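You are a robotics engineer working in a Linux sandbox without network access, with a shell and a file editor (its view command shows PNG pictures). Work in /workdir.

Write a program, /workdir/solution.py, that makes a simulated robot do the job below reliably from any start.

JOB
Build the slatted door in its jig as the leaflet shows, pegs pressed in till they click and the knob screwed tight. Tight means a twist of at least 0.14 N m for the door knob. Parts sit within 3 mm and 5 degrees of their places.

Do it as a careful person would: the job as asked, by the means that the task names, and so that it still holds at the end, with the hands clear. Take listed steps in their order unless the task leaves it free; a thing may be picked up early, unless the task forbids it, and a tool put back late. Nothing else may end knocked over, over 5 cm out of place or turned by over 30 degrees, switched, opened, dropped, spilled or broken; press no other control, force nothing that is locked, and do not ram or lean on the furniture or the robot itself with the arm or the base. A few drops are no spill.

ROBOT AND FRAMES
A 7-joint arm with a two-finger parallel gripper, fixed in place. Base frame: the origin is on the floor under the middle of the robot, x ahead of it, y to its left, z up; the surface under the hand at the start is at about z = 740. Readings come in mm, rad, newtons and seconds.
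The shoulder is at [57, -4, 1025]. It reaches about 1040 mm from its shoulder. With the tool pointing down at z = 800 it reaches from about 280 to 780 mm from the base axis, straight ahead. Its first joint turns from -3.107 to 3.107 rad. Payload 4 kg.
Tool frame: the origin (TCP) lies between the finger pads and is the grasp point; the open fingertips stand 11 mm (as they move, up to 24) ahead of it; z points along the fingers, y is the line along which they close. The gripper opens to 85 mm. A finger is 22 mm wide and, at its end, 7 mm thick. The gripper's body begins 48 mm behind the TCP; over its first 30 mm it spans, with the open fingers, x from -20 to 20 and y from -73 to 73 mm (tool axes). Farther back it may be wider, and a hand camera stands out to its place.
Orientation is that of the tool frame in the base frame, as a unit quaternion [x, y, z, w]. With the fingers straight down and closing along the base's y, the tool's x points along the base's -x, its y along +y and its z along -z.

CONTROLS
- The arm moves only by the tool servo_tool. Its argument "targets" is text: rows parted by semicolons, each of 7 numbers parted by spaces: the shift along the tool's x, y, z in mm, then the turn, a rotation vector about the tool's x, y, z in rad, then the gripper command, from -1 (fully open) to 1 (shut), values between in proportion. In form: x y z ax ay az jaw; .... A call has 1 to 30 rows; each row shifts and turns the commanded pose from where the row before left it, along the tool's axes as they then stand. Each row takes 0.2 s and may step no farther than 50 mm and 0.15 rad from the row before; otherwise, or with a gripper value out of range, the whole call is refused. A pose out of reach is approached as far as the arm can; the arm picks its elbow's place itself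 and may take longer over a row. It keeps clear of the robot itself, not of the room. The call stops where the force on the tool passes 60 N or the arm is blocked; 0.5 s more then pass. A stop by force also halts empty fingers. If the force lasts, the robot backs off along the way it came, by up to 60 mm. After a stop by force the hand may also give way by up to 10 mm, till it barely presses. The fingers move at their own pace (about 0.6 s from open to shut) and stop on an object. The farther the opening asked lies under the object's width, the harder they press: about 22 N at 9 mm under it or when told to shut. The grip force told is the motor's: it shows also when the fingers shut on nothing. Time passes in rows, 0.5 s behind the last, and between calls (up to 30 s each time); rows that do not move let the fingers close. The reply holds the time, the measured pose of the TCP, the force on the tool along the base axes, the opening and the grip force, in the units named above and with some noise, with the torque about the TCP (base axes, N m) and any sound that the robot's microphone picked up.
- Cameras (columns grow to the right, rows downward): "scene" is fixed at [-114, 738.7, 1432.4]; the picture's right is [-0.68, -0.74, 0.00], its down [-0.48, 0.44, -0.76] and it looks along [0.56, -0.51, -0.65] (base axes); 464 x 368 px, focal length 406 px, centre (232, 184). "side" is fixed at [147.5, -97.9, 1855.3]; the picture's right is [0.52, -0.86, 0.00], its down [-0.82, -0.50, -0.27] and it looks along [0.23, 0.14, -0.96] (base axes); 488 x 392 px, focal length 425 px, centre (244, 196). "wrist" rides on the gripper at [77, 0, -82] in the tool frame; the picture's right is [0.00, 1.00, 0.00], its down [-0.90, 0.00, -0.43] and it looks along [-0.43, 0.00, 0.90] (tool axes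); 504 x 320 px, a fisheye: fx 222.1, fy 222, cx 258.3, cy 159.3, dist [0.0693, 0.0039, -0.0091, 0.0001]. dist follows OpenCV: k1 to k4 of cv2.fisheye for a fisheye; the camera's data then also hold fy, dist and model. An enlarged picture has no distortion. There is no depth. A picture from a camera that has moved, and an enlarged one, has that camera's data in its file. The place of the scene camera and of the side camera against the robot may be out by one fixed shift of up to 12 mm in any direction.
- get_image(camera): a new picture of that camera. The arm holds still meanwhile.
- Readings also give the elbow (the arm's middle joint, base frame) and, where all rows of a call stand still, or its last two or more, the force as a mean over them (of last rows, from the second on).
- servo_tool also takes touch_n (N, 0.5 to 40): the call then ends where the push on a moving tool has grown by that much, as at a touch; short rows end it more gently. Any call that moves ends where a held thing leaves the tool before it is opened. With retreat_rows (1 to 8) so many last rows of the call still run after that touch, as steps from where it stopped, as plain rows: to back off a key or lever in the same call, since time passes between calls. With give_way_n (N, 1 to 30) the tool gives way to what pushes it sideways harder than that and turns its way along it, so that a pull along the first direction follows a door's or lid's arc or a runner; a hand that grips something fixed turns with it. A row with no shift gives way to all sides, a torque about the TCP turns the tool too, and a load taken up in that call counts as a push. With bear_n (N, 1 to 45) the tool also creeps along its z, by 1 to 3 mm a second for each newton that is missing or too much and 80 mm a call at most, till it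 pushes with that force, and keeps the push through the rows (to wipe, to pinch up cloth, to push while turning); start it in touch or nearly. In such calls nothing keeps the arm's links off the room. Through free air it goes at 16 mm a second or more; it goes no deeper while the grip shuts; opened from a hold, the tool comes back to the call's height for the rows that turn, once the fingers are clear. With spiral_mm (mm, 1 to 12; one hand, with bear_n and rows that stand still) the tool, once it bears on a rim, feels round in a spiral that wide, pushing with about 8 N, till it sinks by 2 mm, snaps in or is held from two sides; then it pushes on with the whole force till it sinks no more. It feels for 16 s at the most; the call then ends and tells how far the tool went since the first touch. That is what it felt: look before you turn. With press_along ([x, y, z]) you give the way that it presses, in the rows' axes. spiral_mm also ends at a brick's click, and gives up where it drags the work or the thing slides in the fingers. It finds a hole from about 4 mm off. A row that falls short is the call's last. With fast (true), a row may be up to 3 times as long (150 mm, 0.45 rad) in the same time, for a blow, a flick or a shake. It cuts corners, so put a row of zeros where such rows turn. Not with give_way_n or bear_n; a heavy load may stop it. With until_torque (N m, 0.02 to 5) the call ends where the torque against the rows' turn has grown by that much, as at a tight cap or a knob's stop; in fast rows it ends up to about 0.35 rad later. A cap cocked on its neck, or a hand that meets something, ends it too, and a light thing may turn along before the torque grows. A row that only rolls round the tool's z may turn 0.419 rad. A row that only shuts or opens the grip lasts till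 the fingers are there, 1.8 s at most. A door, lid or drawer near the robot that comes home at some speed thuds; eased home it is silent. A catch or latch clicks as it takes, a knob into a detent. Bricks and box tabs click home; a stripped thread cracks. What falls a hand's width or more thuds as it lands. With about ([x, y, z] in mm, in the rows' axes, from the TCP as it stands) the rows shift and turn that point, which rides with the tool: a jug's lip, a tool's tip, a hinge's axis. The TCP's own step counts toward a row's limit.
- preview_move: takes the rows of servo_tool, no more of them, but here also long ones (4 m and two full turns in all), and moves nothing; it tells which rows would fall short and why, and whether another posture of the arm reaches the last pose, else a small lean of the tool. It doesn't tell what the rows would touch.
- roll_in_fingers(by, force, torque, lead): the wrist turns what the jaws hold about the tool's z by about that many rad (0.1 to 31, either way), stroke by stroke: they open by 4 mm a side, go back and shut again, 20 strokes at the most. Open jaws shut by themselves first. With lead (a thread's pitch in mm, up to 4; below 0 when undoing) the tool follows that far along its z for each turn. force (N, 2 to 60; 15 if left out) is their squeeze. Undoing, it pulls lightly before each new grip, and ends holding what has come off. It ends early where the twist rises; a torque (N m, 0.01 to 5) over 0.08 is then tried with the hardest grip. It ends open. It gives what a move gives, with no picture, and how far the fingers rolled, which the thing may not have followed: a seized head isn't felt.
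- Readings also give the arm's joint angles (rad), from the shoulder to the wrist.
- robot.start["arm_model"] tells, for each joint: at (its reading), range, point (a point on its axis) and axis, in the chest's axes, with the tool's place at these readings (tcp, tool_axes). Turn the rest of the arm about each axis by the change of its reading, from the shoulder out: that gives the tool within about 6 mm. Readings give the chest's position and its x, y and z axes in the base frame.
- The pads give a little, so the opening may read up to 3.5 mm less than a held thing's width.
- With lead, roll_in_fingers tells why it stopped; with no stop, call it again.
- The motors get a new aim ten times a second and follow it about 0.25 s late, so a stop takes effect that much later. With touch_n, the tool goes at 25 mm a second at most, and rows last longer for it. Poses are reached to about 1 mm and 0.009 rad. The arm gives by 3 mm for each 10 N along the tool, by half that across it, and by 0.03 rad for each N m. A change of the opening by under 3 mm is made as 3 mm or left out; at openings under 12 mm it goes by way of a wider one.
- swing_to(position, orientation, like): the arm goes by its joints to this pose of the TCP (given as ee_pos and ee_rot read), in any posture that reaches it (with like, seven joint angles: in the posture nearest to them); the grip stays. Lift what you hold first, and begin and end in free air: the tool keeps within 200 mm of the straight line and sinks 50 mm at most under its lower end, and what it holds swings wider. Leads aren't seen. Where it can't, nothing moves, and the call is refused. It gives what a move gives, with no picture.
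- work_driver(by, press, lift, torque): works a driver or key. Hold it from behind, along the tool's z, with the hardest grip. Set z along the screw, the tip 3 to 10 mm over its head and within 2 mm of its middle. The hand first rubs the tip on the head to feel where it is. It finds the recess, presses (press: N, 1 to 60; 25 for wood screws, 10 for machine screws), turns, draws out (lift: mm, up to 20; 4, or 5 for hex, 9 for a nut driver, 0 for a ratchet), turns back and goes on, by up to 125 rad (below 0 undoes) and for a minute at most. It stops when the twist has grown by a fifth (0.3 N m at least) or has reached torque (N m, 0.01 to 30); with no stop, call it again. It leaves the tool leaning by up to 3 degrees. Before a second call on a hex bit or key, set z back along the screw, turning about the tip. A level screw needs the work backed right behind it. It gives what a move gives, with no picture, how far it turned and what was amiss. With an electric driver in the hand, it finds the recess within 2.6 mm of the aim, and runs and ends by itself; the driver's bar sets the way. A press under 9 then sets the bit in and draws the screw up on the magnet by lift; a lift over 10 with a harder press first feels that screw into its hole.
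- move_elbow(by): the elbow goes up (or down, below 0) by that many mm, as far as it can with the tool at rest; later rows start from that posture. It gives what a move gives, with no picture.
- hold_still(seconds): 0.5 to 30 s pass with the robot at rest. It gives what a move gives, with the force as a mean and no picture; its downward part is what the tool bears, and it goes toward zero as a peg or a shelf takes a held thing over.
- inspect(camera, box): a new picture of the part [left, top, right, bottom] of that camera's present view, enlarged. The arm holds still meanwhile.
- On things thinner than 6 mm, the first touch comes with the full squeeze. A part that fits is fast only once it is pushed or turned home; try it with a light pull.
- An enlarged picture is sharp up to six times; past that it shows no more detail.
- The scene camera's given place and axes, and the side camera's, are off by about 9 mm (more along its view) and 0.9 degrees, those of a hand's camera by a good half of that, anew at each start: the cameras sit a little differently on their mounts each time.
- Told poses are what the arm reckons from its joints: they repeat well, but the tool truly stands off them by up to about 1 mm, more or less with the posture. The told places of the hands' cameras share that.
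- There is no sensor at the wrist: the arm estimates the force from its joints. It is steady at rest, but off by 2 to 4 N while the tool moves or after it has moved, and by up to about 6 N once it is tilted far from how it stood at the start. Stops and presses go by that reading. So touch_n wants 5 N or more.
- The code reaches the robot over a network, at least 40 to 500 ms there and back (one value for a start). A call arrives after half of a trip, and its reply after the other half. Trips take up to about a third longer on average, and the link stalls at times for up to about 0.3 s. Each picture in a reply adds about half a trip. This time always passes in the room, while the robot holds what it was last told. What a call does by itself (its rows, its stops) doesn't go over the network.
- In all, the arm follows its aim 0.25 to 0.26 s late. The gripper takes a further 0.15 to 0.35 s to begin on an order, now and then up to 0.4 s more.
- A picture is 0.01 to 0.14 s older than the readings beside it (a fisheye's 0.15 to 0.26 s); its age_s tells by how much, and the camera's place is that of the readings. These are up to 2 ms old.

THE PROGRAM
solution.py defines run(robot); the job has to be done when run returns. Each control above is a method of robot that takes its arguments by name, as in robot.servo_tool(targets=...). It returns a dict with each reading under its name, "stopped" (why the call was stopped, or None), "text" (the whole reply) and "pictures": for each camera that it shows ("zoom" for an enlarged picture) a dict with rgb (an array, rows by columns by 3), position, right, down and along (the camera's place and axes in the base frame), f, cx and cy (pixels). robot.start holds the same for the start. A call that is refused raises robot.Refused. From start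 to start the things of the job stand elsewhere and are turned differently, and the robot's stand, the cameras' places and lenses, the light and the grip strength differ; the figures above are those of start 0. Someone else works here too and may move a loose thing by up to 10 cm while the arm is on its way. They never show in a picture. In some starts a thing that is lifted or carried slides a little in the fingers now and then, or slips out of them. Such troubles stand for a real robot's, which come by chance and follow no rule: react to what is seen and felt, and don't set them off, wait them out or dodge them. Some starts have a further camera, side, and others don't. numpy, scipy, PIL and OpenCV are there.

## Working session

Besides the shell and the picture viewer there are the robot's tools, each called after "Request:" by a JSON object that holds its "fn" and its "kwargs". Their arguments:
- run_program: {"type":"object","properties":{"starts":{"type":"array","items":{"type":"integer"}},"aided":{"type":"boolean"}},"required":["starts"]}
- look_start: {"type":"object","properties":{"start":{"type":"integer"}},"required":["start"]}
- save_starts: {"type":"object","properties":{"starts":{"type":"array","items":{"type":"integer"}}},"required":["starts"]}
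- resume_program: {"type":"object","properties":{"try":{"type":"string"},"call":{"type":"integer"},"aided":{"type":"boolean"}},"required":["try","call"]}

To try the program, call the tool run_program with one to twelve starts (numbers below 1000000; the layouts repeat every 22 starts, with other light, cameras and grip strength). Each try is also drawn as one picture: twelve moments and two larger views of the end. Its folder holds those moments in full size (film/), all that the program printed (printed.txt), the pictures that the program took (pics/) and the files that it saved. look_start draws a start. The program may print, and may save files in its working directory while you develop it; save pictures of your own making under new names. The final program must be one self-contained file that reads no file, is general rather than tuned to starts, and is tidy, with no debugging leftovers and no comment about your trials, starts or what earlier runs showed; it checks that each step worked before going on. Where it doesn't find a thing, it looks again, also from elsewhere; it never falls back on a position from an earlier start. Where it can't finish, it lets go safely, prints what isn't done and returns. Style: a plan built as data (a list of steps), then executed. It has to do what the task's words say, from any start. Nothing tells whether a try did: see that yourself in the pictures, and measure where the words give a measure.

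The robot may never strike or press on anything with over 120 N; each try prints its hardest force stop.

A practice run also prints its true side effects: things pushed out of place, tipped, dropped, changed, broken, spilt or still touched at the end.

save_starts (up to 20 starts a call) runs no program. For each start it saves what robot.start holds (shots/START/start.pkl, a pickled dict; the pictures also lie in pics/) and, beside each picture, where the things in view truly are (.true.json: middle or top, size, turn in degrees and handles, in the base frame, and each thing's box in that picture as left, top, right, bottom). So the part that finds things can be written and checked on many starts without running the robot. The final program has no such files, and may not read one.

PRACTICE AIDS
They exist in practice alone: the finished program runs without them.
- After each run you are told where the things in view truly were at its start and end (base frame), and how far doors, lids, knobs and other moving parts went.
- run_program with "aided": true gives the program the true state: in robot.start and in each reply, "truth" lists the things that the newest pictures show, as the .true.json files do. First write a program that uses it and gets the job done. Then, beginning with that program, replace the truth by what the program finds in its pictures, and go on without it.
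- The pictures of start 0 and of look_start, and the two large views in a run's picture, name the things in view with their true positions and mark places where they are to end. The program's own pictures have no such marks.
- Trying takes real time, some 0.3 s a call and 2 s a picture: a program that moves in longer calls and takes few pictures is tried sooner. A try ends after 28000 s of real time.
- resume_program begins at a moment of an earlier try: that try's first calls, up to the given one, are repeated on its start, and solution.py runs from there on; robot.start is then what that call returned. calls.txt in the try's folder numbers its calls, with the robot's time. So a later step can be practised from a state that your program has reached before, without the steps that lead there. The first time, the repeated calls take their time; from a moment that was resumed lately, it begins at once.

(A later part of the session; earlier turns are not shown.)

```bash
cd /workdir/dev/src; cat a_geom.py b_shapes.py c_vision.py
```

```text
"""Builds the slatted door in its jig.

Every thing on the table has a model made of convex pieces.  The wrist camera is calibrated against
the fingers and the parts, and the models are fitted to the edges in its pictures.  The same models
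tell which grips and ways are clear.  The job itself is the list PLAN near the end of this file.
Lengths are in mm, angles in rad and forces in N.
"""
from collections import namedtuple
from functools import lru_cache
from itertools import product

import cv2
import numpy as np
from scipy.spatial import ConvexHull
from scipy.spatial.transform import Rotation

# ---------------------------------------------------------------- geometry

UP = np.array([0.0, 0.0, 1.0])
TABLE = 740.0


def unit(v):
    return v / np.maximum(np.linalg.norm(v, axis=-1, keepdims=True), 1e-9)


def dot(a, b):
    return (a * b).sum(-1)


def wrap(angle):
    return (angle + np.pi) % (2 * np.pi) - np.pi


def frame(position=(0, 0, 0), axes=np.eye(3)):
    pose = np.eye(4)
    pose[:3, :3], pose[:3, 3] = axes, position
    return pose


def shift(x=0.0, y=0.0, z=0.0):
    return frame((x, y, z))


def turn(x=0.0, y=0.0, z=0.0):
    return frame(axes=Rotation.from_rotvec([x, y, z]).as_matrix())


def inverse(pose):
    return frame(-pose[:3, :3].T @ pose[:3, 3], pose[:3, :3].T)


def carry(pose, points):
    return np.asarray(points, float) @ pose[:3, :3].T + pose[:3, 3]


def to_pose(motion):
    return shift(*motion[:3]) @ turn(*motion[3:])


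def to_motion(pose):
    return np.r_[pose[:3, 3], Rotation.from_matrix(pose[:3, :3]).as_rotvec()]


def apart(a, b):
    """The distance and the angle between two poses."""
    motion = to_motion(inverse(a) @ b)
    return np.linalg.norm(motion[:3]), np.linalg.norm(motion[3:])


def alike(a, b, distance, angle):
    return bool(np.less(apart(a, b), (distance, angle)).all())


def between(a, b, share):
    return a @ to_pose(to_motion(inverse(a) @ b) * share)


def heading(pose):
    return np.arctan2(pose[1, 0], pose[0, 0])


def flat(x, y, z, yaw):
    return shift(x, y, z) @ turn(z=yaw)


def raised(pose, by):
    return shift(z=by) @ pose


# ---------------------------------------------------------------- models of the things

# Mixes of red, green and blue in which a thing is brighter than what lies around it.
PALE, BROWN, WALNUT, DARK = (0.5, 0.5, 0), (1.3, -0.9, 0), (1.2, -1.2, 0), (-0.35, -0.45, -0.2)
ANY_TONE = None


def box(xs, ys, zs):
    return np.array(list(product(xs, ys, zs)), float)


def lathe(profile, at=(0, 0, 0), sides=24):
    """A solid round the z axis, from pairs of height and radius."""
    angles = np.arange(sides) * 2 * np.pi / sides
    return np.array([(r * np.cos(a), r * np.sin(a), z) for z, r in profile for a in angles]) + at


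def dome(z, radius, height):
    return [(z + height * (1 - share ** 2), radius * share) for share in (1, 0.85, 0.68, 0.5, 0.3, 0.1)]


class Shape:
    """Convex pieces, with samples along their edges; plain pieces only hide and obstruct."""

    def __init__(self, pieces, plain=(), holes=(), tone=PALE, spacing=3.0, rest=np.eye(4)):
        self.pieces, self.plain, self.holes, self.tone, self.rest = pieces, plain, holes, tone, rest
        hulls = [ConvexHull(piece) for piece in (*pieces, *plain)]
        planes = [np.unique(hull.equations.round(5), axis=0) for hull in hulls]
        self.planes = np.vstack(planes)
        self.firsts = np.cumsum([0] + [len(p) for p in planes[:-1]])
        self.corners = np.vstack([hull.points[hull.vertices] for hull in hulls])
        self.low, self.high = self.corners.min(0), self.corners.max(0)
        self.middle, self.radius = (self.low + self.high) / 2, np.linalg.norm(self.high - self.low) / 2
        edges = [self.open_edges(hull, spacing) for hull in hulls]
        outline = np.vstack(edges)[:, 0]
        cell = np.where(np.linalg.norm(outline, axis=1, keepdims=True) < 60, 4, 12)
        self.outline = outline[np.unique(np.c_[outline // cell, cell], axis=0, return_index=True)[1]]
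        self.edges = np.vstack(edges[:len(pieces)] + [self.rim(*hole) for hole in holes])

    def open_edges(self, hull, spacing):
        """Rows of point, direction and the two face normals, where no other piece covers the edge."""
        rows = []
        for i, k in product(range(len(hull.simplices)), range(3)):
            j = hull.neighbors[i, k]
            first, second = hull.equations[[i, j], :3]
            if j > i and first @ second < 0.9999:
                a, b = hull.points[np.delete(hull.simplices[i], k)]
                count = max(1, round(np.linalg.norm(b - a) / spacing))
                rows += [(a + (b - a) * (n + 0.5) / count, unit(b - a), first, second) for n in range(count)]
        rows = np.array(rows)
        points, _, first, second = rows.transpose(1, 0, 2)
        for face, other in ((first, second), (second, first)):
            rows[self.gap(points + 0.1 * face - 0.2 * self.outward(face, other)) < 0, 1] = 0
        return rows[rows[:, 1].any(1)]

    @staticmethod
    def rim(x, y, z, radius):
        """The edge between a hole's chamfer and its bore."""
        angles = np.arange(20) * np.pi / 10
        out = np.c_[np.cos(angles), np.sin(angles), 0 * angles]
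        return np.stack([(x, y, z - 1.2) + radius * out, np.cross(UP, out), unit(UP - 0.5 * out), -out], 1)

    @staticmethod
    def outward(face, other):
        """The direction in a face that leads out over its edge with the other face."""
        return unit(other - dot(face, other)[:, None] * face)

    def gap(self, points):
        """How far the points lie outside the shape, at the least."""
        heights = points @ self.planes[:, :3].T + self.planes[:, 3]
        return np.maximum.reduceat(heights, self.firsts, axis=-1).min(-1)

    def hides(self, eye, points):
        start = self.planes[:, :3] @ eye + self.planes[:, 3]
        rise = (points - eye) @ self.planes[:, :3].T + 1e-9
        meet = -start / rise
        enter = np.maximum.reduceat(np.where(rise < 0, meet, 0), self.firsts, axis=1)
        leave = np.minimum.reduceat(np.where(rise > 0, meet, 1), self.firsts, axis=1)
        return ((enter > 0) & (enter < np.minimum(leave, 1))).any(1)


# The door's frame has x along the stiles, y from the knob side to the hinge side and z up from the jig's floor.
THICKNESS = 30.0
STILE_Y, NARROW_X, WIDE_X = 87.0, -121.0, 116.0
MIDDLE_X, SLAT_PITCH, SLAT_Z, SLANT = -5.0, 26.15, 17.5, np.radians(50)
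PIN_X, PIN_Y, STUD_Y = 66.0, 10.0, -12.0
JIG_FLOOR, FENCE, RACK_FLOOR = 12.0, 10.0, 8.0
PEG_TOP = 6.6


def stile_shape(side):
    """A stile with its grooves toward side * y."""
    def groove(k, z):
        return MIDDLE_X + k * SLAT_PITCH + (z - SLAT_Z) / np.tan(SLANT)

    half = 3.5 / np.sin(SLANT)
    teeth = [np.array([(x, side * y, z) for y in (14, 22) for z in (7, THICKNESS)
                       for x in (groove(k, z) + half if k > -4 else -101, groove(k + 1, z) - half if k < 3 else 91)])
             for k in range(-4, 4)]
    body = [box((-101, 91), (-22 * side, 14 * side), (7, THICKNESS)), box((-101, 91), (-22, 22), (0, 7)),
            box((-141, -101), (-22, 22), (0, 15)), box((91, 141), (-22, 22), (0, 15))]
    metal = [lathe(((30, 2.6), (39, 2.6)), (MIDDLE_X + x, side * PIN_Y, 0), 6) for x in (-PIN_X, PIN_X)]
    if side > 0:
        metal.append(lathe(((30, 3.2), (41, 3.2)), (MIDDLE_X, STUD_Y, 0), 6))
    else:
        metal += [box(xs, (22, 28), (14, 33)) for xs in ((-85, -45), (44, 84))]
    return Shape(body + teeth, metal, [(x, 0, 15, 5.2) for x in (NARROW_X, WIDE_X)])


def rail_shape(width):
    ys = (-width / 2, width / 2)
    return Shape([box((-109, 109), ys, (15, THICKNESS)), box((-64.7, 64.7), ys, (0, 15))],
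                 holes=[(x, 0, THICKNESS, 5.2) for x in (-STILE_Y, STILE_Y)])


def jig_shape():
    fences = [box((142 * s, 158.4 * s), (-130, 130), (0, FENCE)) for s in (-1, 1)]
    fences += [box((-142, 142), (110 * s, 130 * s), (0, FENCE)) for s in (-1, 1)]
    board = box((-158.4, 158.4), (-130, 130), (-JIG_FLOOR, 0))
    return Shape(fences, [board], tone=BROWN, spacing=4.0, rest=shift(z=JIG_FLOOR))


def joined(places):
    """One shape from several, each at its place."""
    return Shape([carry(pose, piece) for shape, pose in places.items() for piece in shape.pieces],
                 [carry(pose, piece) for shape, pose in places.items() for piece in shape.plain])


@lru_cache(maxsize=None)
def hand_shape(opening):
    """The gripper in the tool's frame, its bulky parts with a margin; the pads' facings are matched."""
    inner, tip = opening / 2, tip_length(opening)
    outline = ((11, 37.5), (11, 6), (10.2, 3.4), (8.2, 1.2), (5.5, 0.5))
    facings, links = [], []
    for s in (-1, 1):
        facings.append(np.vstack([box((-x, x), (s * inner, s * (inner + 1.4)), (tip - back,)) for x, back in outline]))
        links.append(np.vstack([box((-x, x), (s * (inner + 1.6), s * (inner + 7)), (tip - back,)) for x, back in outline]))
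        links.append(np.vstack([box((-7.5, 7.5), (s * (inner + 7), s * (inner + out)), (tip - back,))
                                for back, out in ((6, 9), (10, 13), (34, 15))]))
        links.append(np.vstack([box((-14, 14), (s * (inner + 5), s * (inner + 20)), (tip - 34,)),
                                box((-19.5, 19.5), (s * (inner + 1), s * (inner + 34)), (tip - 48,)),
                                box((-19.5, 19.5), (s * 10, s * max(66, inner + 31)), (-60, -85))]))
    palm = [box((-20, 20), (-40, 40), (-48, -80)), lathe(((-68, 42), (-150, 46)), sides=12)]
    wrist = lathe(((-150, 52), (-360, 56)), sides=12)
    fittings = [carry(shift(83, 0, -94) @ turn(y=-0.44), box(*[(-19, 19)] * 3)), box((35, 80), (-14, 14), (-98, -138)),
                box((35, 84), (-52, 52), (-138, -188)), box((-62, -35), (-26, 26), (-112, -160))]
    return Shape(facings, links + palm + [wrist] + fittings, tone=DARK, spacing=1.5)


def tip_length(opening):
    """How far the fingertips stand ahead of the tool's origin."""
    return np.sqrt(57.5 ** 2 - (opening / 2 - 5.6) ** 2) - 33.0


KNOB_STILE, HINGE_STILE = stile_shape(1), stile_shape(-1)
NARROW_RAIL, WIDE_RAIL = rail_shape(40), rail_shape(50)
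SLAT = Shape([box((-72.5, 72.5), (-3, 3), (-14, 14))], spacing=2.0, rest=shift(z=RACK_FLOOR + 14))
STRIP = Shape([box((-95, 95), (-12, 12), (0, 10))], holes=[(x, 0, 10, 2.8) for x in (-PIN_X, PIN_X)])
# A peg's origin is the middle of its head's round wall, and its z runs from the tip to the head.
PEG = Shape([lathe(((-4, 8.8), (4, 8.8), (PEG_TOP, 5.7))), lathe(((-29.6, 3), (-26.3, 5), (-4, 5)))],
            tone=WALNUT, spacing=1.5, rest=shift(z=9.35) @ turn(y=np.radians(-80.3)))
KNOB = Shape([lathe(((0, 9), (16, 9))), lathe([(16, 15), *dome(25, 15, 3.5)])], tone=WALNUT, spacing=1.5)
BLOCK = Shape([box((-46.5, 46.5), (-41, 41), (0, 20))], holes=[(x, y, 20, 5.2) for x in (-24, 24) for y in (-22, 22)])
RACK = Shape([box((-122, 122), (-41, 41), (0, 18))], tone=BROWN)
LEAFLET = Shape([np.array([(x, y, z) for x in (-211, 211) for y, z in ((0, 0), (151, 260), (195, 0))])], spacing=8.0)
JIG = jig_shape()
FRAME_PLACES = {KNOB_STILE: shift(y=-STILE_Y), HINGE_STILE: shift(y=STILE_Y),
                NARROW_RAIL: flat(NARROW_X, 0, 0, np.pi / 2), WIDE_RAIL: flat(WIDE_X, 0, 0, -np.pi / 2)}
FRAME = joined(FRAME_PLACES)


class Body:
    """A thing and its pose; while it is held, that is its pose in the tool's frame."""

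    def __init__(self, shape, pose, play=(20, 20, 0.5, 0.002, 0.002, 0.2), held=False):
        self.shape, self.pose, self.tone = shape, pose, shape.tone
        self.play, self.held, self.built, self.width = play, held, False, None

    def at(self, tool):
        return tool @ self.pose if self.held else self.pose

    @property
    def centre(self):
        return carry(self.pose, self.shape.middle)


# ---------------------------------------------------------------- fitting models to pictures

Samples = namedtuple("Samples", "points along outward weight")


class Lens:
    """Where the wrist camera sits on the tool."""

    def __init__(self, mount):
        self.mount = mount


class View:
    """An undistorted picture of the wrist camera, with the tool's pose and the hand that it shows."""

    def __init__(self, picture, tool, hand, lens):
        self.told, self.tool, self.hand, self.lens = tool, tool, hand, lens
        self.focal, self.centre = picture["f"], np.array([picture["cx"], picture["cy"]]) - 0.5
        self.rgb = np.asarray(picture["rgb"], np.float32)
        self.size = np.array(self.rgb.shape[1::-1])
        self.slopes = {}

    @property
    def camera(self):
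        return self.tool @ self.lens.mount

    def pixels(self, points):
        seen = carry(inverse(self.camera), points)
        return seen[..., :2] / np.maximum(seen[..., 2:], 1.0) * self.focal + self.centre

    def inside(self, pixels):
        return ((pixels > 3) & (pixels < self.size - 4)).all(-1)

    def on_level(self, pixels, z):
        """Where the rays through the pixels meet the level z."""
        rays = np.c_[(pixels - self.centre) / self.focal, np.ones(len(pixels))] @ self.camera[:3, :3].T
        return self.camera[:3, 3] + rays * (z - self.camera[2, 3]) / np.minimum(rays[:, 2:], -1e-3)

    def toned(self, tone):
        return self.rgb @ np.float32(tone)

    def fall(self, tone, blur, pixels, normals):
        """How steeply the picture darkens along the normals, less what it changes across them."""
        if tone is ANY_TONE:
            return np.max([self.fall(mix, blur, pixels, way * normals) for mix in (WALNUT, DARK) for way in (-1, 1)], 0)
        if (tone, blur) not in self.slopes:
            smooth = cv2.GaussianBlur(self.toned(tone), (0, 0), blur)
            self.slopes[tone, blur] = np.dstack([cv2.Scharr(smooth, -1, *d) for d in ((1, 0), (0, 1))]) / 32
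        slope = cv2.remap(self.slopes[tone, blur], pixels.astype(np.float32), None, cv2.INTER_LINEAR)
        return -dot(slope, normals) - 0.7 * abs(slope[..., 0] * normals[..., 1] - slope[..., 1] * normals[..., 0])

    def edges(self, pose, samples):
        """For each sample: its place, the edge's normal in space and in the picture, and pixels to the mm."""
        points = carry(pose, samples.points)
        camera = self.camera
        rays = points - camera[:3, 3]
        across = unit(np.cross(rays, samples.along @ pose[:3, :3].T))
        across *= np.sign(dot(across, samples.outward @ pose[:3, :3].T))[..., None]
        normals = across @ camera[:3, :2]
        scale = self.focal / np.maximum(rays @ camera[:3, 2] * np.linalg.norm(normals, axis=-1), 1.0)
        return points, across, unit(normals), scale

    def visible(self, body, others):
        """The samples of the body's edges that this picture should show."""
        pose, eye = body.at(self.tool), self.camera[:3, 3]
        points, along, first, second = body.shape.edges.transpose(1, 0, 2)
        up, world = pose[2, :3], carry(pose, points)
        back = unit(carry(inverse(pose), eye) - points)
        front = np.array([dot(first, back), dot(second, back)]) > 0
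        swap = np.where(front.all(0), (second - first) @ up > 0, front[1])[:, None]
        face, other = np.where(swap, second, first), np.where(swap, first, second)
        crease = front.all(0) & ((face - other) @ up > 0.6) & (body.tone == PALE)
        keep = (crease | (front[0] != front[1])) & self.inside(self.pixels(world))
        keep &= (dot(face, back) > 0.15) | (dot(face, other) > 0.6)
        keep &= abs(dot(along, back)) < 0.97
        if not body.held:
            keep &= (world[:, 2] > carry(pose, body.shape.corners)[:, 2].min() + 2.5) | (face @ up > 0.4)
        outward = Shape.outward(face, other)
        outward = np.where((dot(face, other) > 0.6)[:, None], face, outward)
        probes = carry(pose, points + 1.6 * face + 0.3 * outward)
        for thing in {body, self.hand, *others}:
            local = inverse(thing.at(self.tool))
            near = keep & self.passes(eye, probes, carry(thing.at(self.tool), thing.shape.middle), thing.shape.radius)
            keep[near] = ~thing.shape.hides(carry(local, eye), carry(local, probes[near]))
        if body.shape.tone == WALNUT:
            beyond = (points + 0.5 * outward - 60 * back)[keep]
            keep[keep] = ~body.shape.hides(carry(inverse(pose), eye), beyond)
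        weight = np.where(crease, 0.5, 1.0) * np.where((face @ up > 0.5) | (body.tone != PALE), 1.0, 0.5)
        return Samples(points[keep], along[keep], outward[keep], weight[keep])

    @staticmethod
    def passes(eye, points, middle, radius):
        return np.linalg.norm(np.cross(unit(points - eye), middle - eye), axis=1) < radius

    def match(self, body, samples, reach):
        """How many mm outside each sample the picture's edge lies, and how clear that edge is (0 to 1)."""
        points, _, normals, scale = self.edges(body.at(self.tool), samples)
        span = np.clip(reach * scale, 2.0, 45.0)[:, None]
        steps = np.arange(-np.ceil(span.max()) - 1, np.ceil(span.max()) + 2)
        lines = self.pixels(points)[:, None] + steps[:, None] * normals[:, None]
        fall = self.fall(body.tone, 0.8 if body.tone == PALE else 1.2, lines, normals[:, None])
        before, here, after = fall[:, :-2], fall[:, 1:-1], fall[:, 2:]
        steps = steps[1:-1]
        merit = np.sqrt(here.clip(0)) * np.exp(-0.7 * (steps / span) ** 2)
        merit *= (here >= before) & (here > after) & (abs(steps) <= span)
        best = np.arange(len(points)), merit.argmax(1)
        fine = 0.5 * (after - before)[best] / np.maximum((2 * here - before - after)[best], 1e-6)
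        clear = np.where(merit[best] > 0, (here[best] - 1.5) / 6, 0).clip(0, 1)
        return (steps[best[1]] + fine.clip(-0.5, 0.5)) / scale, clear

    def agreement(self, body, others, within=0.8):
        """The share of the body's visible edges that the picture bears out, and the number of samples."""
        samples = self.visible(body, others)
        if len(samples.points) < 8:
            return 0.0, 0
        offset, clear = self.match(body, samples, within * 1.5)
        _, _, normals, scale = self.edges(body.at(self.tool), samples)
        good = (abs(offset) < np.maximum(within, 1.2 / scale)) * np.minimum(1, 2 * clear)
        sector = np.round(np.arctan2(*(normals @ self.bearing(body)).T) * 2 / np.pi) % 4
        weight = samples.weight / np.sqrt([(sector == s).sum() for s in sector])
        return good @ weight / weight.sum(), len(good)

    def bearing(self, body):
        """Axes in the picture along and across the body."""
        pose = body.at(self.tool)
        x, y = unit(np.diff(self.pixels(carry(pose, [(0, 0, 0), (1, 0, 0)])), axis=0))[0]
        return np.array([[x, -y], [y, x]])


def fit(views, bodies, others=(), reaches=(6, 3, 1.5, 0.8), calibrate=False):
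    """Moves the bodies, each within its play, until their edges lie on those in the views.

    In each view the tool may stand a little off its told pose, and with calibrate the
    camera's place on the tool is found as well.
    """
    lens = views[0].lens
    plays = [body.play for body in bodies]
    plays += [(0.6,) * 3 + (0.0015,) * 3 for _ in views]
    plays += [(6.0,) * 3 + (0.015,) * 3 if calibrate else (1e-6,) * 6]
    stiffness = np.r_[np.ravel(plays), [0.3] * len(views)] ** -2.0
    moved = np.zeros(len(stiffness))
    biases = slice(6 * len(plays), None)
    for view in views:
        view.tool = view.told
    for reach in reaches:
        pairs = [(v, b, view.visible(body, [*bodies, *others]))
                 for v, view in enumerate(views) for b, body in enumerate(bodies)]
        for _ in range(3):
            normal, pull = np.diag(stiffness), -stiffness * moved
            for v, b, samples in pairs:
                if len(samples.points) < 4:
                    continue
                view, body = views[v], bodies[b]
                pose = body.at(view.tool)
                offset, clear = view.match(body, samples, reach)
                points, across, _, scale = view.edges(pose, samples)
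                offset -= moved[biases][v] / scale
                weight = clear * samples.weight / (1 + (offset / np.maximum(reach / 3, 0.7 / scale)) ** 2) ** 2
                weight /= (0.8 / scale) ** 2 + 0.3 ** 2
                pivot = frame(pose[:3, 3], view.tool[:3, :3] if body.held else np.eye(3))
                movers = [(b, pivot, 1), (len(bodies) + v, view.tool, body.held - 1), (len(plays) - 1, view.camera, -1)]
                rows = np.hstack([sign * np.c_[across @ axes[:3, :3], np.cross(points - axes[:3, 3], across) @ axes[:3, :3]]
                                  for _, axes, sign in movers] + [1 / scale[:, None]])
                columns = [6 * m + i for m, _, _ in movers for i in range(6)] + [biases.start + v]
                normal[np.ix_(columns, columns)] += rows.T @ (rows * weight[:, None])
                pull[columns] += rows.T @ (weight * offset)
            step = np.linalg.solve(normal, pull)
            moved += step
            motions = step[:biases.start].reshape(-1, 6)
            for body, motion in zip(bodies, motions):
                body.pose = frame(body.pose[:3, 3] + motion[:3], turn(*motion[3:])[:3, :3] @ body.pose[:3, :3])
            for view, motion in zip(views, motions[len(bodies):]):
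                view.tool = view.tool @ to_pose(motion)
            lens.mount = lens.mount @ to_pose(motions[-1])
```

```bash
cd /workdir/dev/src; cat d_find.py e_arm.py
```

```text
# ---------------------------------------------------------------- finding things anew


def upper_samples(shape, rest, count=90):
    """Samples round the faces that look up when the shape rests so."""
    points, along, first, second = shape.edges.transpose(1, 0, 2)
    swap = ((second - first) @ rest[2, :3] > 0)[:, None]
    face, other = np.where(swap, second, first), np.where(swap, first, second)
    keep = (face @ rest[2, :3] > 0.4) & (other @ rest[2, :3] < 0.3)
    lengthwise = abs(along @ rest[0, :3]) > 0.99
    for kind in (lengthwise, ~lengthwise):
        members = np.flatnonzero(keep & kind)
        keep[members] = np.arange(len(members)) % max(1, round(2 * len(members) / count)) == 0
    return Samples(points[keep], along[keep], Shape.outward(face, other)[keep], np.ones(keep.sum()))


def guesses_from_lines(view, shape, rest):
    """Poses in which a long upper edge of the shape lies on a straight edge of the picture."""
    grey = (view.toned(shape.tone) + 60 * (shape.tone != PALE)).clip(0, 255).astype(np.uint8)
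    lines = cv2.createLineSegmentDetector().detect(grey)[0]
    samples = upper_samples(shape, rest)
    points, outward = carry(rest, samples.points), samples.outward @ rest[:3, :3].T
    length = np.ptp(carry(rest, shape.corners)[:, 0])
    guesses = []
    for side in (-1, 1):
        edge = points[np.argmax(side * points[:, 1] + 100 * side * outward[:, 1])]
        for line in [] if lines is None else lines.reshape(-1, 2, 2):
            a, b = view.on_level(line, TABLE + edge[2])
            span = np.linalg.norm(b - a)
            if not 0.14 * length < span < length + 12 or np.linalg.norm(line[1] - line[0]) < 12 or np.hypot(*a[:2]) > 1150:
                continue
            way = np.arctan2(*(b - a)[1::-1]) + np.pi * (side > 0)
            pose = flat(*(a + b)[:2] / 2, TABLE, way) @ shift(y=-edge[1]) @ rest
            slides = np.arange(-8 - (length - span) / 2, 8 + (length - span) / 2, 2.5)
            places, _, normals, _ = view.edges(pose, samples._replace(points=samples.points + slides[:, None, None] * rest[0, :3]))
            pixels = view.pixels(places)
            seen = (view.fall(shape.tone, 1.5, pixels, normals) / 6).clip(-0.3, 1)
            score = np.where(view.inside(pixels), seen, 0.1).mean(1)
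            guesses.append((score.max(), pose @ frame(slides[score.argmax()] * rest[0, :3])))
    poses = []
    for score, pose in sorted(guesses, key=lambda guess: -guess[0]):
        if score > 0.3 and not any(alike(pose, other, 4, 0.1) for other in poses):
            poses.append(pose)
    return poses[:24 if shape is SLAT else 6]


def guesses_from_spots(view, shape, rest, known):
    """Poses that put the shape on a small walnut-coloured spot which no known thing accounts for."""
    red, green, _ = cv2.GaussianBlur(view.rgb, (0, 0), 1.0).transpose(2, 0, 1)
    mask = ((red > 1.22 * green) & (red > green + 8)).astype(np.uint8)
    for body in known:
        corners = carry(body.at(view.tool), body.shape.corners)
        if (carry(inverse(view.camera), corners)[:, 2] > 10).all():
            cv2.fillConvexPoly(mask, cv2.convexHull(view.pixels(corners).astype(np.int32)), 0)
    mask = cv2.morphologyEx(mask, cv2.MORPH_OPEN, np.ones((3, 3), np.uint8))
    _, _, stats, middles = cv2.connectedComponentsWithStats(mask)
    middle = carry(rest, shape.corners.mean(0) / 2 + shape.middle / 2)
    poses = []
    for area, place in zip(stats[1:, cv2.CC_STAT_AREA], view.on_level(middles[1:], TABLE + middle[2])):
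        size = area * (carry(inverse(view.camera), place)[2] / view.focal) ** 2
        if 0.15 < size / shape.radius ** 2 < 3.5 and np.hypot(*place[:2]) < 1150:
            yaws = np.arange(12) * np.pi / 6 if abs(rest[2, 2]) < 0.9 else [0]
            poses += [flat(*place[:2], TABLE, yaw) @ shift(-middle[0], -middle[1]) @ rest for yaw in yaws]
    return poses


def standing(views, body, others, within):
    """How well the views bear out the whole body, from 0 to 1."""
    shares, counts = np.array([view.agreement(body, others, within) for view in views]).T
    whole = 0.1 * len(body.shape.edges) if body.shape.tone == WALNUT else 0.25 * len(body.shape.edges)
    return shares @ counts / max(counts.sum(), 1) * min(1.0, counts.max() / min(whole, 150)) ** 0.5


def overlap(a, b):
    if np.linalg.norm(a.centre - b.centre) > a.shape.radius + b.shape.radius:
        return False
    if {a.shape, b.shape} == {SLAT, RACK}:
        return False
    inner = [(p.shape.outline + 0.3 * (p.shape.middle - p.shape.outline), p, q) for p, q in ((a, b), (b, a))]
    return any((q.shape.gap(carry(inverse(q.pose) @ p.pose, points)) < -1).any() for points, p, q in inner)


def find(views, wanted, known, within=1.0, least=0.6):
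    """New bodies for the wanted shapes (a list, with repeats), best matches first."""
    rated = []
    for shape, view in product(dict.fromkeys(wanted), views):
        rest = shape.rest
        spots = shape.tone == WALNUT
        for pose in guesses_from_spots(view, shape, rest, known) if spots else guesses_from_lines(view, shape, rest):
            body = Body(shape, pose)
            if any(overlap(body, other) for other in known):
                continue
            fit([view], [body], known, (5, 2.5) if spots else (4,))
            tried = any(other.shape is shape and alike(other.pose, body.pose, 2, 0.1) for _, other in rated)
            if not tried and view.agreement(body, known, 1.5 * within)[0] > least - 0.1:
                fit(views, [body], known, (3 * within, 1.5 * within))
                rated.append((standing(views, body, known, within), body))
    found, wanted = [], list(wanted)
    for score, body in sorted(rated, key=lambda pair: -pair[0]):
        if score > least and body.shape in wanted and not any(overlap(body, other) for other in found):
            log("found", NAMES[body.shape], "%.2f" % score, pp(body.pose))
            found.append(body)
            wanted.remove(body.shape)
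    return found


# ---------------------------------------------------------------- the arm

SHOULDER = np.array([60.0, 0.0, 1025.0])
UPPER_ARM, FOREARM, WRIST_TO_TOOL = 420.8, 314.4, 309.5
DOWN = turn(y=np.pi)
WIDE_OPEN = 85.2
COLUMN = Body(Shape([lathe(((0, 75), (420, 75)), sides=12)], spacing=40.0), shift(SHOULDER[0], 0, TABLE))


class Trouble(Exception):
    """Something did not go as meant; the step may be tried again."""


def posture(pose):
    """The joint angles that reach the pose with the elbow straight up."""
    wrist = pose[:3, 3] - WRIST_TO_TOOL * pose[:3, 2] - SHOULDER
    swivel = np.arctan2(wrist[1], wrist[0])
    elbow = np.arccos(np.clip((wrist @ wrist - UPPER_ARM ** 2 - FOREARM ** 2) / (2 * UPPER_ARM * FOREARM), -1, 1))
    lift = np.arctan2(np.hypot(*wrist[:2]), wrist[2])
    lift -= np.arctan2(FOREARM * np.sin(elbow), UPPER_ARM + FOREARM * np.cos(elbow))
    rest = turn(y=-lift - elbow) @ turn(z=-swivel) @ pose
    return np.array([swivel, lift, 0, elbow, -np.arctan2(rest[1, 2], rest[0, 2]),
                     np.arccos(rest[2, 2].clip(-1, 1)), -np.arctan2(-rest[2, 1], rest[2, 0])])


def leeway(pose):
    """How far the pose keeps the joints from their stops and the wrist from lining up."""
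    q = posture(pose)
    return min(q[3] - 0.3, 2.47 - q[3], 2.5 - abs(q[4]), q[5] - 0.25, 1.97 - q[5], 2.75 - abs(q[6]))


def stance(pose):
    """A pose as reach, bearing and height from the shoulder's axis, two leans and a spin."""
    x, y = pose[:2, 3] - SHOULDER[:2]
    local = turn(z=-np.arctan2(y, x)) @ pose
    axis = np.cross(-UP, local[:3, 2])
    lean = unit(axis) * np.arctan2(np.linalg.norm(axis), -local[2, 2])
    near = posture(pose)[6] + np.pi
    spin = near + wrap(heading(turn(*-lean) @ local @ DOWN) - near)
    return np.array([np.hypot(x, y), np.arctan2(y, x), pose[2, 3], lean[0], lean[1], spin])


def from_stance(values):
    reach, bearing, z, sideways, inward, spin = values
    return flat(*SHOULDER[:2], z, bearing) @ shift(reach) @ turn(sideways, inward) @ turn(z=spin) @ DOWN


def sweep(stances, step=36.0):
    """Poses, a row apart, along a way through the stances that starts and ends gently."""
    path = []
    for a, b in zip(stances, stances[1:]):
        probes = [from_stance(a + (b - a) * share) for share in np.linspace(0, 1, 5)]
        rows = max(max(gap / step, angle / 0.125) for gap, angle in map(apart, probes, probes[1:])) * 4
        if rows > 0.01:
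            path += [from_stance(a + (b - a) * share) for share in eased(rows)]
    return path


def eased(rows):
    steps = np.r_[0.5, np.ones(max(0, int(np.ceil(rows)) - 1)), 0.5]
    return steps.cumsum() / steps.sum()


def straight(a, b, step):
    gap, angle = apart(a, b)
    return [between(a, b, share) for share in eased(max(gap / step, angle / min(0.125, 0.012 * step)))]


def clearance(poses, opening, things, load=None, enough=25.0):
    """The least gap that the arm, and a load in its hand, keeps from the things and the table."""
    poses = np.array(poses)
    movers = [(hand_shape(round(opening)), poses)] + ([(load.shape, poses @ load.pose)] if load else [])
    least = enough
    for shape, places in movers:
        points = (shape.outline @ places[:, :3, :3].transpose(0, 2, 1) + places[:, None, :3, 3]).reshape(-1, 3)
        least = min(least, points[:, 2].min() - TABLE)
        low = points[points[:, 2] < TABLE + 70 + enough]
        for thing in (*things, COLUMN):
            tall = thing.shape.radius > 220
            local = carry(inverse(thing.pose), points if tall else low)
            local = local[((local > thing.shape.low - enough) & (local < thing.shape.high + enough)).all(1)]
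            if len(local):
                into = np.linalg.inv(places) @ thing.pose
                corners = thing.shape.corners @ into[:, :3, :3].transpose(0, 2, 1) + into[:, None, :3, 3]
                least = min(least, thing.shape.gap(local).min(), shape.gap(corners).min())
    forearms = np.vstack([forearm(pose) for pose in poses[::2]])
    gaps = [thing.shape.gap(carry(inverse(thing.pose), forearms)).min() - 65 for thing in things if thing.shape is LEAFLET]
    return min([least, *gaps])


def forearm(pose):
    swivel, lift = posture(pose)[:2]
    elbow = SHOULDER + carry(turn(z=swivel) @ turn(y=lift), UPPER_ARM * UP)
    return np.linspace(elbow, carry(pose, -WRIST_TO_TOOL * UP), 10)


def plan_way(start, goal, opening, things, load=None):
    """The lowest way from one pose to another that keeps clear of the things."""
    a, b = stance(start), stance(goal)
    wanted = min(18.0, 0.8 * clearance([start, goal], opening, things, load))
    ways = []
    for rise, reach in sorted(product((0, 35, 80, 150, 240, 330), (900, 560, 450, 350)), key=lambda w: w[0] - w[1] / 3):
        high = [np.r_[end[:2], max(a[2], b[2]) + rise, end[3:]] for end in (a, b)]
        drawn = [np.r_[np.clip(end[0], 330, reach), end[1:3], 0, 0, end[5]] for end in high]
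        for vias in ([[], high] if reach == 900 else [[high[0], *drawn, high[1]], drawn]):
            path = sweep([a, *vias, b]) or [goal]
            joints = np.array([posture(pose) for pose in (start, *path)])
            if min(map(leeway, path)) > min(leeway(start), leeway(goal), 0) - 0.08 and abs(np.diff(joints, axis=0)).max() < 0.5:
                gap = clearance(path, opening, things, load)
                if gap >= wanted:
                    return path
                ways.append((gap, path))
    gap, path = max(ways, key=lambda way: way[0], default=(0, None))
    if gap < min(3.0, wanted / 2) or path is None:
        raise Trouble("no clear way")
    return path


class Arm:
    """Sends the tool along paths of poses, and keeps track of the pose that it was last told."""

    def __init__(self, robot):
        self.robot, self.jaw, self.heard = robot, -1.0, ""
        self.read(robot.start)
        self.aim = self.pose

    def read(self, reply):
        self.pose = frame(reply["ee_pos"], Rotation.from_quat(reply["ee_rot"]).as_matrix())
        self.opening, self.force = reply["grip_width"], np.array(reply["ft_force"])
        self.stopped, self.text = reply.get("stopped"), reply.get("text", "")
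        self.heard += self.text

    def follow(self, path, **options):
        """Runs the path and tells whether it came to its end."""
        for first in range(0, len(path), 30):
            part = path[first:first + 30]
            rows = [[*to_motion(inverse(a) @ b), self.jaw] for a, b in zip([self.aim, *part], part)]
            self.read(self.robot.servo_tool(targets=";".join(" ".join(f"{v:.5f}" for v in row) for row in rows), **options))
            gap, angle = apart(self.pose, part[-1])
            if self.stopped or "bear_n" in options or gap > 20 or angle > 0.1:
                self.aim = self.pose
                return False
            self.aim = part[-1]
        return True

    def move(self, path):
        """Runs a path through free air, and comes to rest."""
        if not self.follow([*path, path[-1]]):
            raise Trouble(f"the arm stopped short ({self.stopped})")
        self.aim = between(self.aim, self.pose, 0.5)

    def line(self, goal, step=20.0):
        self.move(straight(self.aim, goal, step))

    def feel(self, goal, step, force):
        """Moves toward the goal until the tool is pushed back; tells whether it got there."""
        return self.follow(straight(self.aim, goal, step), touch_n=force)

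    def set_jaw(self, opening):
        """The opening that the fingers take with the next rows."""
        self.jaw = float(np.clip(1 - 2 * opening / WIDE_OPEN, -1, 1))

    def grip(self, opening):
        self.set_jaw(opening)
        self.follow([self.aim] * 2)

    def swing(self, goal):
        self.read(self.robot.swing_to(position=goal[:3, 3].tolist(), like=posture(goal).tolist(),
                                      orientation=Rotation.from_matrix(goal[:3, :3]).as_quat().tolist()))
        self.aim = self.pose
```

```bash
cd /workdir/dev/src; cat f_bench.py g_grips.py
```

```text
# ---------------------------------------------------------------- what is where

STOCK = [JIG, LEAFLET, BLOCK, KNOB_STILE, HINGE_STILE, NARROW_RAIL, WIDE_RAIL, STRIP, STRIP] + [SLAT] * 7
SMALL_STOCK = [PEG] * 4 + [KNOB]
FIXED = (1e-3,) * 3 + (1e-5,) * 3
SEATED = (0.7, 0.7, 0.1, 0.0007, 0.0007, 0.004)
FREE = (3, 3, 4, 0.05, 0.05, 0.05)
GRIPPED, SLID = (1.0, 0.4, 0.7, 0.004, 0.01, 0.004), (10, 0.4, 6, 0.004, 0.2, 0.004)
SLIDES = [(np.eye(4), GRIPPED, (2, 1.2, 0.8))] + [(shift(x, 0, z) @ turn(y=pitch), SLID, (5, 2.5, 1.2, 0.8)) for x, z, pitch in (
    (0, 0, 0), (0, 5, 0), (0, 0, 0.15), (0, 0, -0.15), (7, 0, 0), (-7, 0, 0), (0, 0, 0.3), (0, 0, -0.3))]
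SURVEY_BOX, NEAR_BOX = [110, 0, 406, 290], [98, 0, 418, 320]
BEARINGS = np.linspace(1.35, -1.35, 6)


def lookout(bearing):
    return from_stance([500, bearing, 1100, 0, -0.44, np.pi])


def overlooking(point, spin):
    """The tool's pose, spun from its usual heading, in which the camera looks straight down on the point."""
    toward = np.arctan2(*(point - SHOULDER)[1::-1])
    return flat(*point[:2], TABLE + 250, toward + np.pi + spin) @ DOWN @ turn(y=0.44) @ shift(-34, 0, 0)


def viewpoints(point, mount, things):
    """Up to three poses of the tool, far apart, in which the camera looks at the point from above."""
    toward, poses = np.arctan2(*(point - SHOULDER)[1::-1]), []
    for tilt, side, spin in product((0.42, 0.21, 0.63), np.arange(12) * np.pi / 6, (0, -0.8, 0.8)):
        axes = turn(z=toward + side) @ turn(y=tilt) @ turn(z=spin - side - np.pi / 2) @ turn(x=np.pi)
        pose = frame(point) @ axes @ shift(0, 45, -290) @ inverse(mount)
        wide = all(np.linalg.norm((pose @ mount - other @ mount)[:2, 3]) > 150 for other in poses)
        if wide and leeway(pose) > 0.1 and clearance([pose], WIDE_OPEN, things) > 20:
            poses.append(pose)
    return poses[:3]


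class Bench:
    """The things on the table as the wrist camera has shown them."""

    def __init__(self, robot, arm):
        self.robot, self.arm, self.things, self.load = robot, arm, [], None
        self.fisheye = robot.start["pictures"]["wrist"]
        self.told_mount = inverse(arm.pose) @ self.camera_pose(self.fisheye)
        self.lens = Lens(self.told_mount)
        self.drift = np.eye(4)

    @staticmethod
    def camera_pose(picture):
        axes = np.array([picture[name] for name in ("right", "down", "along")]).T
        return frame(picture["position"], Rotation.from_matrix(axes).as_matrix())

    def all(self, shape, built=None):
        return [thing for thing in self.things if thing.shape is shape and built in (None, thing.built)]

    @property
    def jig(self):
        return self.all(JIG)[0]

    @property
    def standing(self):
        return [thing for thing in self.things if not thing.held]

    def picture(self, region=NEAR_BOX):
        picture = self.robot.inspect(camera="wrist", box=region)["pictures"]["zoom"]
        tool = frame(self.arm.pose[:3, 3], (self.camera_pose(picture) @ inverse(self.told_mount))[:3, :3])
        opening = self.load.width if self.load else self.arm.opening
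        return View(picture, tool, Body(hand_shape(round(opening, 1)), np.eye(4), FIXED, held=True), self.lens)

    def close_up(self, point, size):
        """A picture of so many mm round a point."""
        seen = carry(inverse(self.arm.pose @ self.lens.mount), point)
        angle = np.arctan2(np.hypot(*seen[:2]), seen[2])
        angle *= 1 + sum(k * angle ** (2 * n + 2) for n, k in enumerate(self.fisheye["dist"]))
        pixel = unit(seen[:2]) * angle * self.fisheye["f"] + (self.fisheye["cx"], self.fisheye["cy"])
        half = min(size / 2 / np.linalg.norm(seen) * self.fisheye["f"], 150)
        pixel = pixel.clip(half, np.array(self.fisheye["rgb"].shape[1::-1]) - half)
        return self.picture([int(v) for v in (*(pixel - half), *(pixel + half))])

    def travel(self, goal):
        opening = self.load.width if self.load else max(self.arm.opening, WIDE_OPEN * (1 - self.arm.jaw) / 2)
        self.arm.move(plan_way(self.arm.aim, goal, opening, self.standing, self.load))

    def overview(self, bearings):
        """Pictures of the table from above, toward those bearings."""
        views = []
        for bearing in bearings:
            self.travel(lookout(bearing))
            views.append(self.picture(SURVEY_BOX))
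            views[-1].hand = views[0].hand
        return views

    def look_round(self, point):
        """Pictures of the place round a point, from several sides."""
        views = []
        for pose in viewpoints(point, self.lens.mount, self.standing):
            self.travel(pose)
            views.append(self.close_up(point, 320))
        return views

    def survey(self):
        """Looks over the whole table, calibrates the camera and finds the things."""
        arm = self.arm
        arm.line(shift(z=max(0.0, 1130 - arm.pose[2, 3])) @ arm.aim, 30)
        bearings = BEARINGS * (1 if stance(arm.pose)[1] > 0 else -1)
        arm.swing(raised(lookout(bearings[0]), 30))
        views = self.overview(bearings)
        fit(views, [views[0].hand], reaches=(12, 8, 4, 2, 1), calibrate=True)
        self.things = find(views, STOCK, [], 2.5)
        fit(views, [*self.things, views[0].hand], reaches=(6, 3, 1.5, 1), calibrate=True)
        self.complete(views)
        if not self.all(JIG):
            raise Trouble("the jig is not to be seen")
        self.orient_jig(views)
        for spin in (-np.pi / 2, np.pi / 2)[::1 if bearings[-1] < 0 else -1]:
            self.travel(overlooking(self.jig.centre, spin))
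            views.append(self.picture(SURVEY_BOX))
            views[-1].hand = views[0].hand
        fit(views, [*self.things, views[0].hand], reaches=(3, 1.5, 1), calibrate=True)
        self.jig.pose = flat(*self.jig.pose[:2, 3], TABLE + JIG_FLOOR, heading(self.jig.pose))
        self.jig.built = True

    def missing(self, stock):
        framed = FRAME_PLACES if self.all(FRAME) else ()
        return [shape for shape in dict.fromkeys(stock) if shape not in framed
                for _ in range(stock.count(shape) - len(self.all(shape)))]

    def complete(self, views):
        """Adds the things that are still missing, where the views show them."""
        for stock in (STOCK, SMALL_STOCK):
            self.things += find(views, self.missing(stock), self.things)
        slats = self.all(SLAT)
        if len(slats) == 7 and not self.all(RACK):
            middle = np.mean([slat.centre for slat in slats], axis=0)
            self.things.append(Body(RACK, flat(*middle[:2], TABLE, heading(slats[0].pose) + np.pi / 2)))

    def search(self, point):
        """Looks for missing things round the point, and then everywhere."""
        self.arm.set_jaw(WIDE_OPEN)
        toward = np.arctan2(*(point - SHOULDER)[1::-1])
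        for bearings in (toward + np.array([-0.25, 0.25]), BEARINGS * (1 if toward > 0 else -1)):
            views = self.overview(bearings)
            for body in [thing for thing in self.things if not thing.built and thing.shape is not RACK]:
                self.confirm(views, body)
            self.complete(views)
            log("search", [v.n for v in views], "missing", [NAMES[s] for s in self.missing(STOCK + SMALL_STOCK)])
            if not self.missing(STOCK + SMALL_STOCK):
                break

    def confirm(self, views, body):
        """Follows a loose thing that has shifted a little, and forgets one that the views contradict."""
        trial, others = Body(body.shape, body.pose), [thing for thing in self.things if thing is not body]
        if max(view.agreement(trial, others)[1] for view in views) > 0.08 * len(body.shape.edges):
            fit(views, [trial], others, (4, 2, 1))
            shares, counts = np.array([view.agreement(trial, others, 1.0) for view in views]).T
            log("confirm", NAMES[body.shape], shares, counts, mo(inverse(body.pose) @ trial.pose))
            if shares @ counts > 0.55 * counts.sum():
                body.pose = trial.pose
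            else:
                self.things.remove(body)

    def orient_jig(self, views):
        """Turns the jig's frame so that the red fence is on its knob side."""
        def redness(y):
            points = carry(self.jig.pose, [(x, y, FENCE) for x in np.linspace(-135, 135, 28)])
            values = []
            for view in views:
                pixels = view.pixels(points)
                columns, rows = pixels[view.inside(pixels)].astype(int).T
                values += list(view.toned(WALNUT)[rows, columns])
            return np.percentile(values or [0], 75)

        if redness(120) > redness(-120):
            self.jig.pose = self.jig.pose @ turn(z=np.pi)

    def join_frame(self):
        """From now on the stiles and rails are taken as one rigid thing."""
        self.things = [thing for thing in self.things if thing.shape not in FRAME_PLACES]
        self.things.append(Body(FRAME, self.jig.pose, SEATED))
        self.things[-1].built = True

    def spot(self, body):
        """Looks at a loose part from near; tells whether it lies about where it was."""
        view = self.close_up(body.centre, 2 * body.shape.radius + 70)
        trial = Body(body.shape, body.pose, body.play)
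        others = [thing for thing in self.things if thing is not body]
        fit([view], [trial], others, (5, 2.5, 1.2, 0.7))
        share, count = view.agreement(trial, others)
        log("spot", NAMES[body.shape], view.n, "%.2f/%d" % (share, count), mo(inverse(body.pose) @ trial.pose))
        if share < 0.6:
            found = find([view], [body.shape], others)
            if not found:
                return False
            trial = found[0]
        body.pose, self.drift = trial.pose, view.told @ inverse(view.tool)
        return True

    def gauge_door(self, view):
        """Fits the door's frame to the view, and notes how the arm's reckoning differs from the bench's here."""
        parts = [part for shape in (FRAME, *FRAME_PLACES) for part in self.all(shape, built=True)]
        before = [p.pose for p in parts]
        fit([view], parts, self.things, (4, 2, 1, 0.6))
        self.drift = view.told @ inverse(view.tool)
        log("door", view.n, "drift", mo(inverse(view.tool) @ view.told), *["%s %.2f/%d %s" % (NAMES[p.shape][:4], *view.agreement(p, self.things), (inverse(b) @ p.pose)[:3, 3]) for p, b in zip(parts, before) if view.agreement(p, self.things)[1]])

    def gauge_load(self, view):
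        """Finds how the held part sits between the pads, where it may have slid and swivelled."""
        body = self.load
        others = [thing for thing in self.things if thing is not body]
        pads = shift(z=tip_length(body.width) - 6)
        rated = []
        for slid, play, reaches in SLIDES:
            trial = Body(body.shape, pads @ slid @ inverse(pads) @ body.pose, play, held=True)
            trial.tone = ANY_TONE if body.tone == WALNUT else body.tone
            fit([view], [trial], others, reaches)
            rated.append((view.agreement(trial, others, 0.5)[0] + 0.08 * (not rated), trial.pose))
            if len(rated) > 1 and max(share for share, _ in rated) > 0.85:
                break
        share, pose = max(rated, key=lambda pair: pair[0])
        log("held", view.n, np.array([r[0] for r in rated]), mo(inverse(pads) @ pose @ inverse(body.pose) @ pads))
        body.pose = pose
# ---------------------------------------------------------------- grips and ways in

# width: between the pads; top: the height over its foot up to which a part is held; bites: how much of that the
# pads may cover; offsets: of the grip along the part; spins: turns about its z that leave the part the same;
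# way: its way in, as height over the seat, shift along x and y and pitch, so that it meets one edge after another;
# shorts: heights over the seat at which it may be let go; caught: the height under which the seat has hold of it;
# guard: the force that ends the way.
Handling = namedtuple("Handling", "width top bites offsets spins way shorts caught guard")
HALF_TURNS, ANY_TURN = (0, np.pi), np.arange(12) * np.pi / 6


def stile_handling(inward):
    way = [(34, 0, 0, 0), (18, -1.5, 2 * inward, 0.025), (10.5, -1.5, 2 * inward, 0.025), (10.5, 1.2, 2 * inward, 0.025),
           (6.5, 1.0, 2 * inward, 0), (5, 0, 0, 0)]
    return Handling(44, 30, (15,), (-2, -20, 18), (0,), way, (0,), 4, 20)


def rail_handling(width):
    way = [(48, 0, 0, 0), (23, -1.5, 1.5, 0.04), (15, -1.5, 1.5, 0.04), (15, 1.2, 1.5, 0.04), (12.3, 1.0, 1.5, 0),
           (12.3, 0, -0.2, 0)]
    return Handling(width, 30, (15,), (0, -22, 22), HALF_TURNS, way, (0,), 4, 20)


SLAT_WAY = [(58, 0, 0, 0), (48, 0, 1, 0.06), (42, 0, 1, 0.06), (40, -1.3, 1, 0.06), (33.5, -1.3, 1, 0.06),
            (32.5, 1.0, 1, 0.06), (26, 1.0, 1, 0.025), (24.5, 0.3, 0.7, 0)]
HANDLING = {
    KNOB_STILE: stile_handling(1),
    HINGE_STILE: stile_handling(-1),
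    NARROW_RAIL: rail_handling(40),
    WIDE_RAIL: rail_handling(50),
    PEG: Handling(17.6, 13.8, (12,), (0,), ANY_TURN, [(42, 0, 0, 0), (30, 0, 0, 0)], (12, 15), 19.5, 10),
    SLAT: Handling(6, 28, (11, 8), (0, -15, 15), HALF_TURNS, SLAT_WAY, (3, 7, 11, 15, 19, 23.5), 27, 15),
    STRIP: Handling(24, 10, (8,), (0, -22, 22, -40, 40), HALF_TURNS, [(28, 0, 0, 0), (13, 0, 0, 0)], (0,), 6, 10),
    KNOB: Handling(30, 25, (11,), (0,), ANY_TURN, [(28, 0, 0, 0), (15, 0, 0, 0)], (3,), 10, 6),
}
LOOK_HEIGHT, RELEASE = 55.0, 4.0
LEANS = np.arange(-6, 7) * 0.16
Choice = namedtuple("Choice", "merit tool width spare spin short")


def lead(shape, short, x=0.0, y=0.0, pitch=0.0):
    """A point of a part's way in, as its pose in the frame of its seat."""
    return shift(x, y, short + shape.low[2]) @ turn(y=pitch) @ shift(z=-shape.low[2])


def pinch(point, yaw, lean, width, bite):
    """The tool's pose that has the pads' lowest corner at the point's level and their touching part over it."""
    axes = (turn(z=yaw) @ turn(y=lean) @ DOWN)[:3, :3]
    pad = box(np.linspace(-11, 11, 12), (0,), tip_length(width) - np.arange(36)) @ axes.T
    lowest = pad[:, 2].min()
    touching = pad[pad[:, 2] < lowest + bite].mean(0)
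    return frame(point - np.r_[touching[:2], lowest], axes)


def grips(body):
    """Ways to take the body from where it lies: their cost, the tool's pose and the width between the pads."""
    how = HANDLING[body.shape]
    along = body.pose[:3, 2 if body.shape is PEG else 0]
    yaws = np.arctan2(along[1], along[0]) + np.array(ANY_TURN if body.shape is KNOB else HALF_TURNS)
    top = carry(body.pose, body.shape.corners)[:, 2].min() + how.top
    for yaw, offset, bite, lean in product(yaws, how.offsets, how.bites, LEANS):
        tool = pinch(np.r_[(body.pose[:3, 3] + offset * along)[:2], top - bite], yaw, lean, how.width, bite)
        slant = np.arccos(-tool[:3, 2] @ along)
        if body.shape is not PEG:
            yield 4 * abs(lean) + abs(offset) / 25 + 0.4 * (how.bites[0] - bite), tool, how.width
        elif slant < 0.97:
            yield 4 * abs(slant - 0.65), tool, how.width


def rough_grips(body):
    """Like grips, but from any side: good enough to move a small part to a better spot."""
    corners = carry(body.pose, body.shape.corners)
    middle = carry(body.pose, (0, 0, body.shape.corners[:, 2].mean() / 2))
    for yaw, offset, lean in product(heading(body.pose) + np.arange(24) * np.pi / 12, (0, -6, 6), LEANS):
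        axes = turn(z=yaw)[:3, :3]
        across = (corners - middle) @ axes[:, 1]
        point = middle + axes @ (offset, (across.min() + across.max()) / 2, 0)
        tool = pinch(np.r_[point[:2], corners[:, 2].min() + 1.8], yaw, lean, np.ptp(across), 12)
        yield 2 * abs(lean) + abs(offset) / 4 + 2 * abs(np.sin(2 * (yaw - heading(body.pose)))), tool, np.ptp(across)


def choose(body, seat, things, near=None):
    """The best grip on the body with which it can be put on the seat (if one is given), or None."""
    how, others = HANDLING[body.shape], [thing for thing in things if thing is not body]
    picks = []
    options = rough_grips(body) if body.shape is PEG and seat is None else grips(body)
    for cost, tool, width in sorted(options, key=lambda option: option[0]):
        way = [raised(tool, height) for height in (0, 10, 25, LOOK_HEIGHT)]
        ease = min(leeway(way[0]), leeway(way[-1]))
        if ease > 0 and (seat is not None or len(picks) < 30):
            gap, spare = max((min(clearance(way, width + 2 * spare, others, enough=5), spare,
                                  5 * clearance(way[:1], width + 2 * spare, [body], enough=5)), spare) for spare in (4, 7))
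            if gap > 0.7:
                loyal = 2 * (near is not None and alike(near, tool, 12, 0.12))
                picks.append(Choice(min(gap, 3) + spare / 10 + 5 * min(ease, 0.3) - cost + loyal, tool, width, spare, 0, 0))
    picks.sort(key=lambda pick: -pick.merit)
    if seat is None:
        return picks[0] if picks else None
    best = None
    for pick, spin in product(picks, how.spins):
        if best and pick.merit + 4.5 <= best.merit:
            break
        merit, short = placing(body.shape, inverse(body.pose @ turn(z=spin)) @ pick.tool, seat, others)
        if short is not None and (best is None or pick.merit + merit > best.merit):
            best = pick._replace(merit=pick.merit + merit, spin=spin, short=short)
    return best


def placing(shape, hold, seat, others):
    """The merit (4.5 at most) of putting a part on the seat with the tool at hold in its frame, and where to let go."""
    how = HANDLING[shape]
    ease = min(leeway(seat @ lead(shape, by) @ hold) for by in (how.shorts[0], how.way[0][0]))
    if ease > 0 and (shape is not KNOB or hold[2, 2] < -0.999):
        for number, short in enumerate(how.shorts):
            way = [seat @ lead(shape, by) @ hold for by in (short, short + 8, how.way[0][0])]
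            gap = min(clearance(way, how.width + 2 * RELEASE, others, enough=4), clearance(way[:1], how.width, others, enough=4))
            if gap > 1.0:
                return min(gap, 3) / 2 + 7.5 * min(ease, 0.4) - 0.3 * number, short
    return 0.0, None
```

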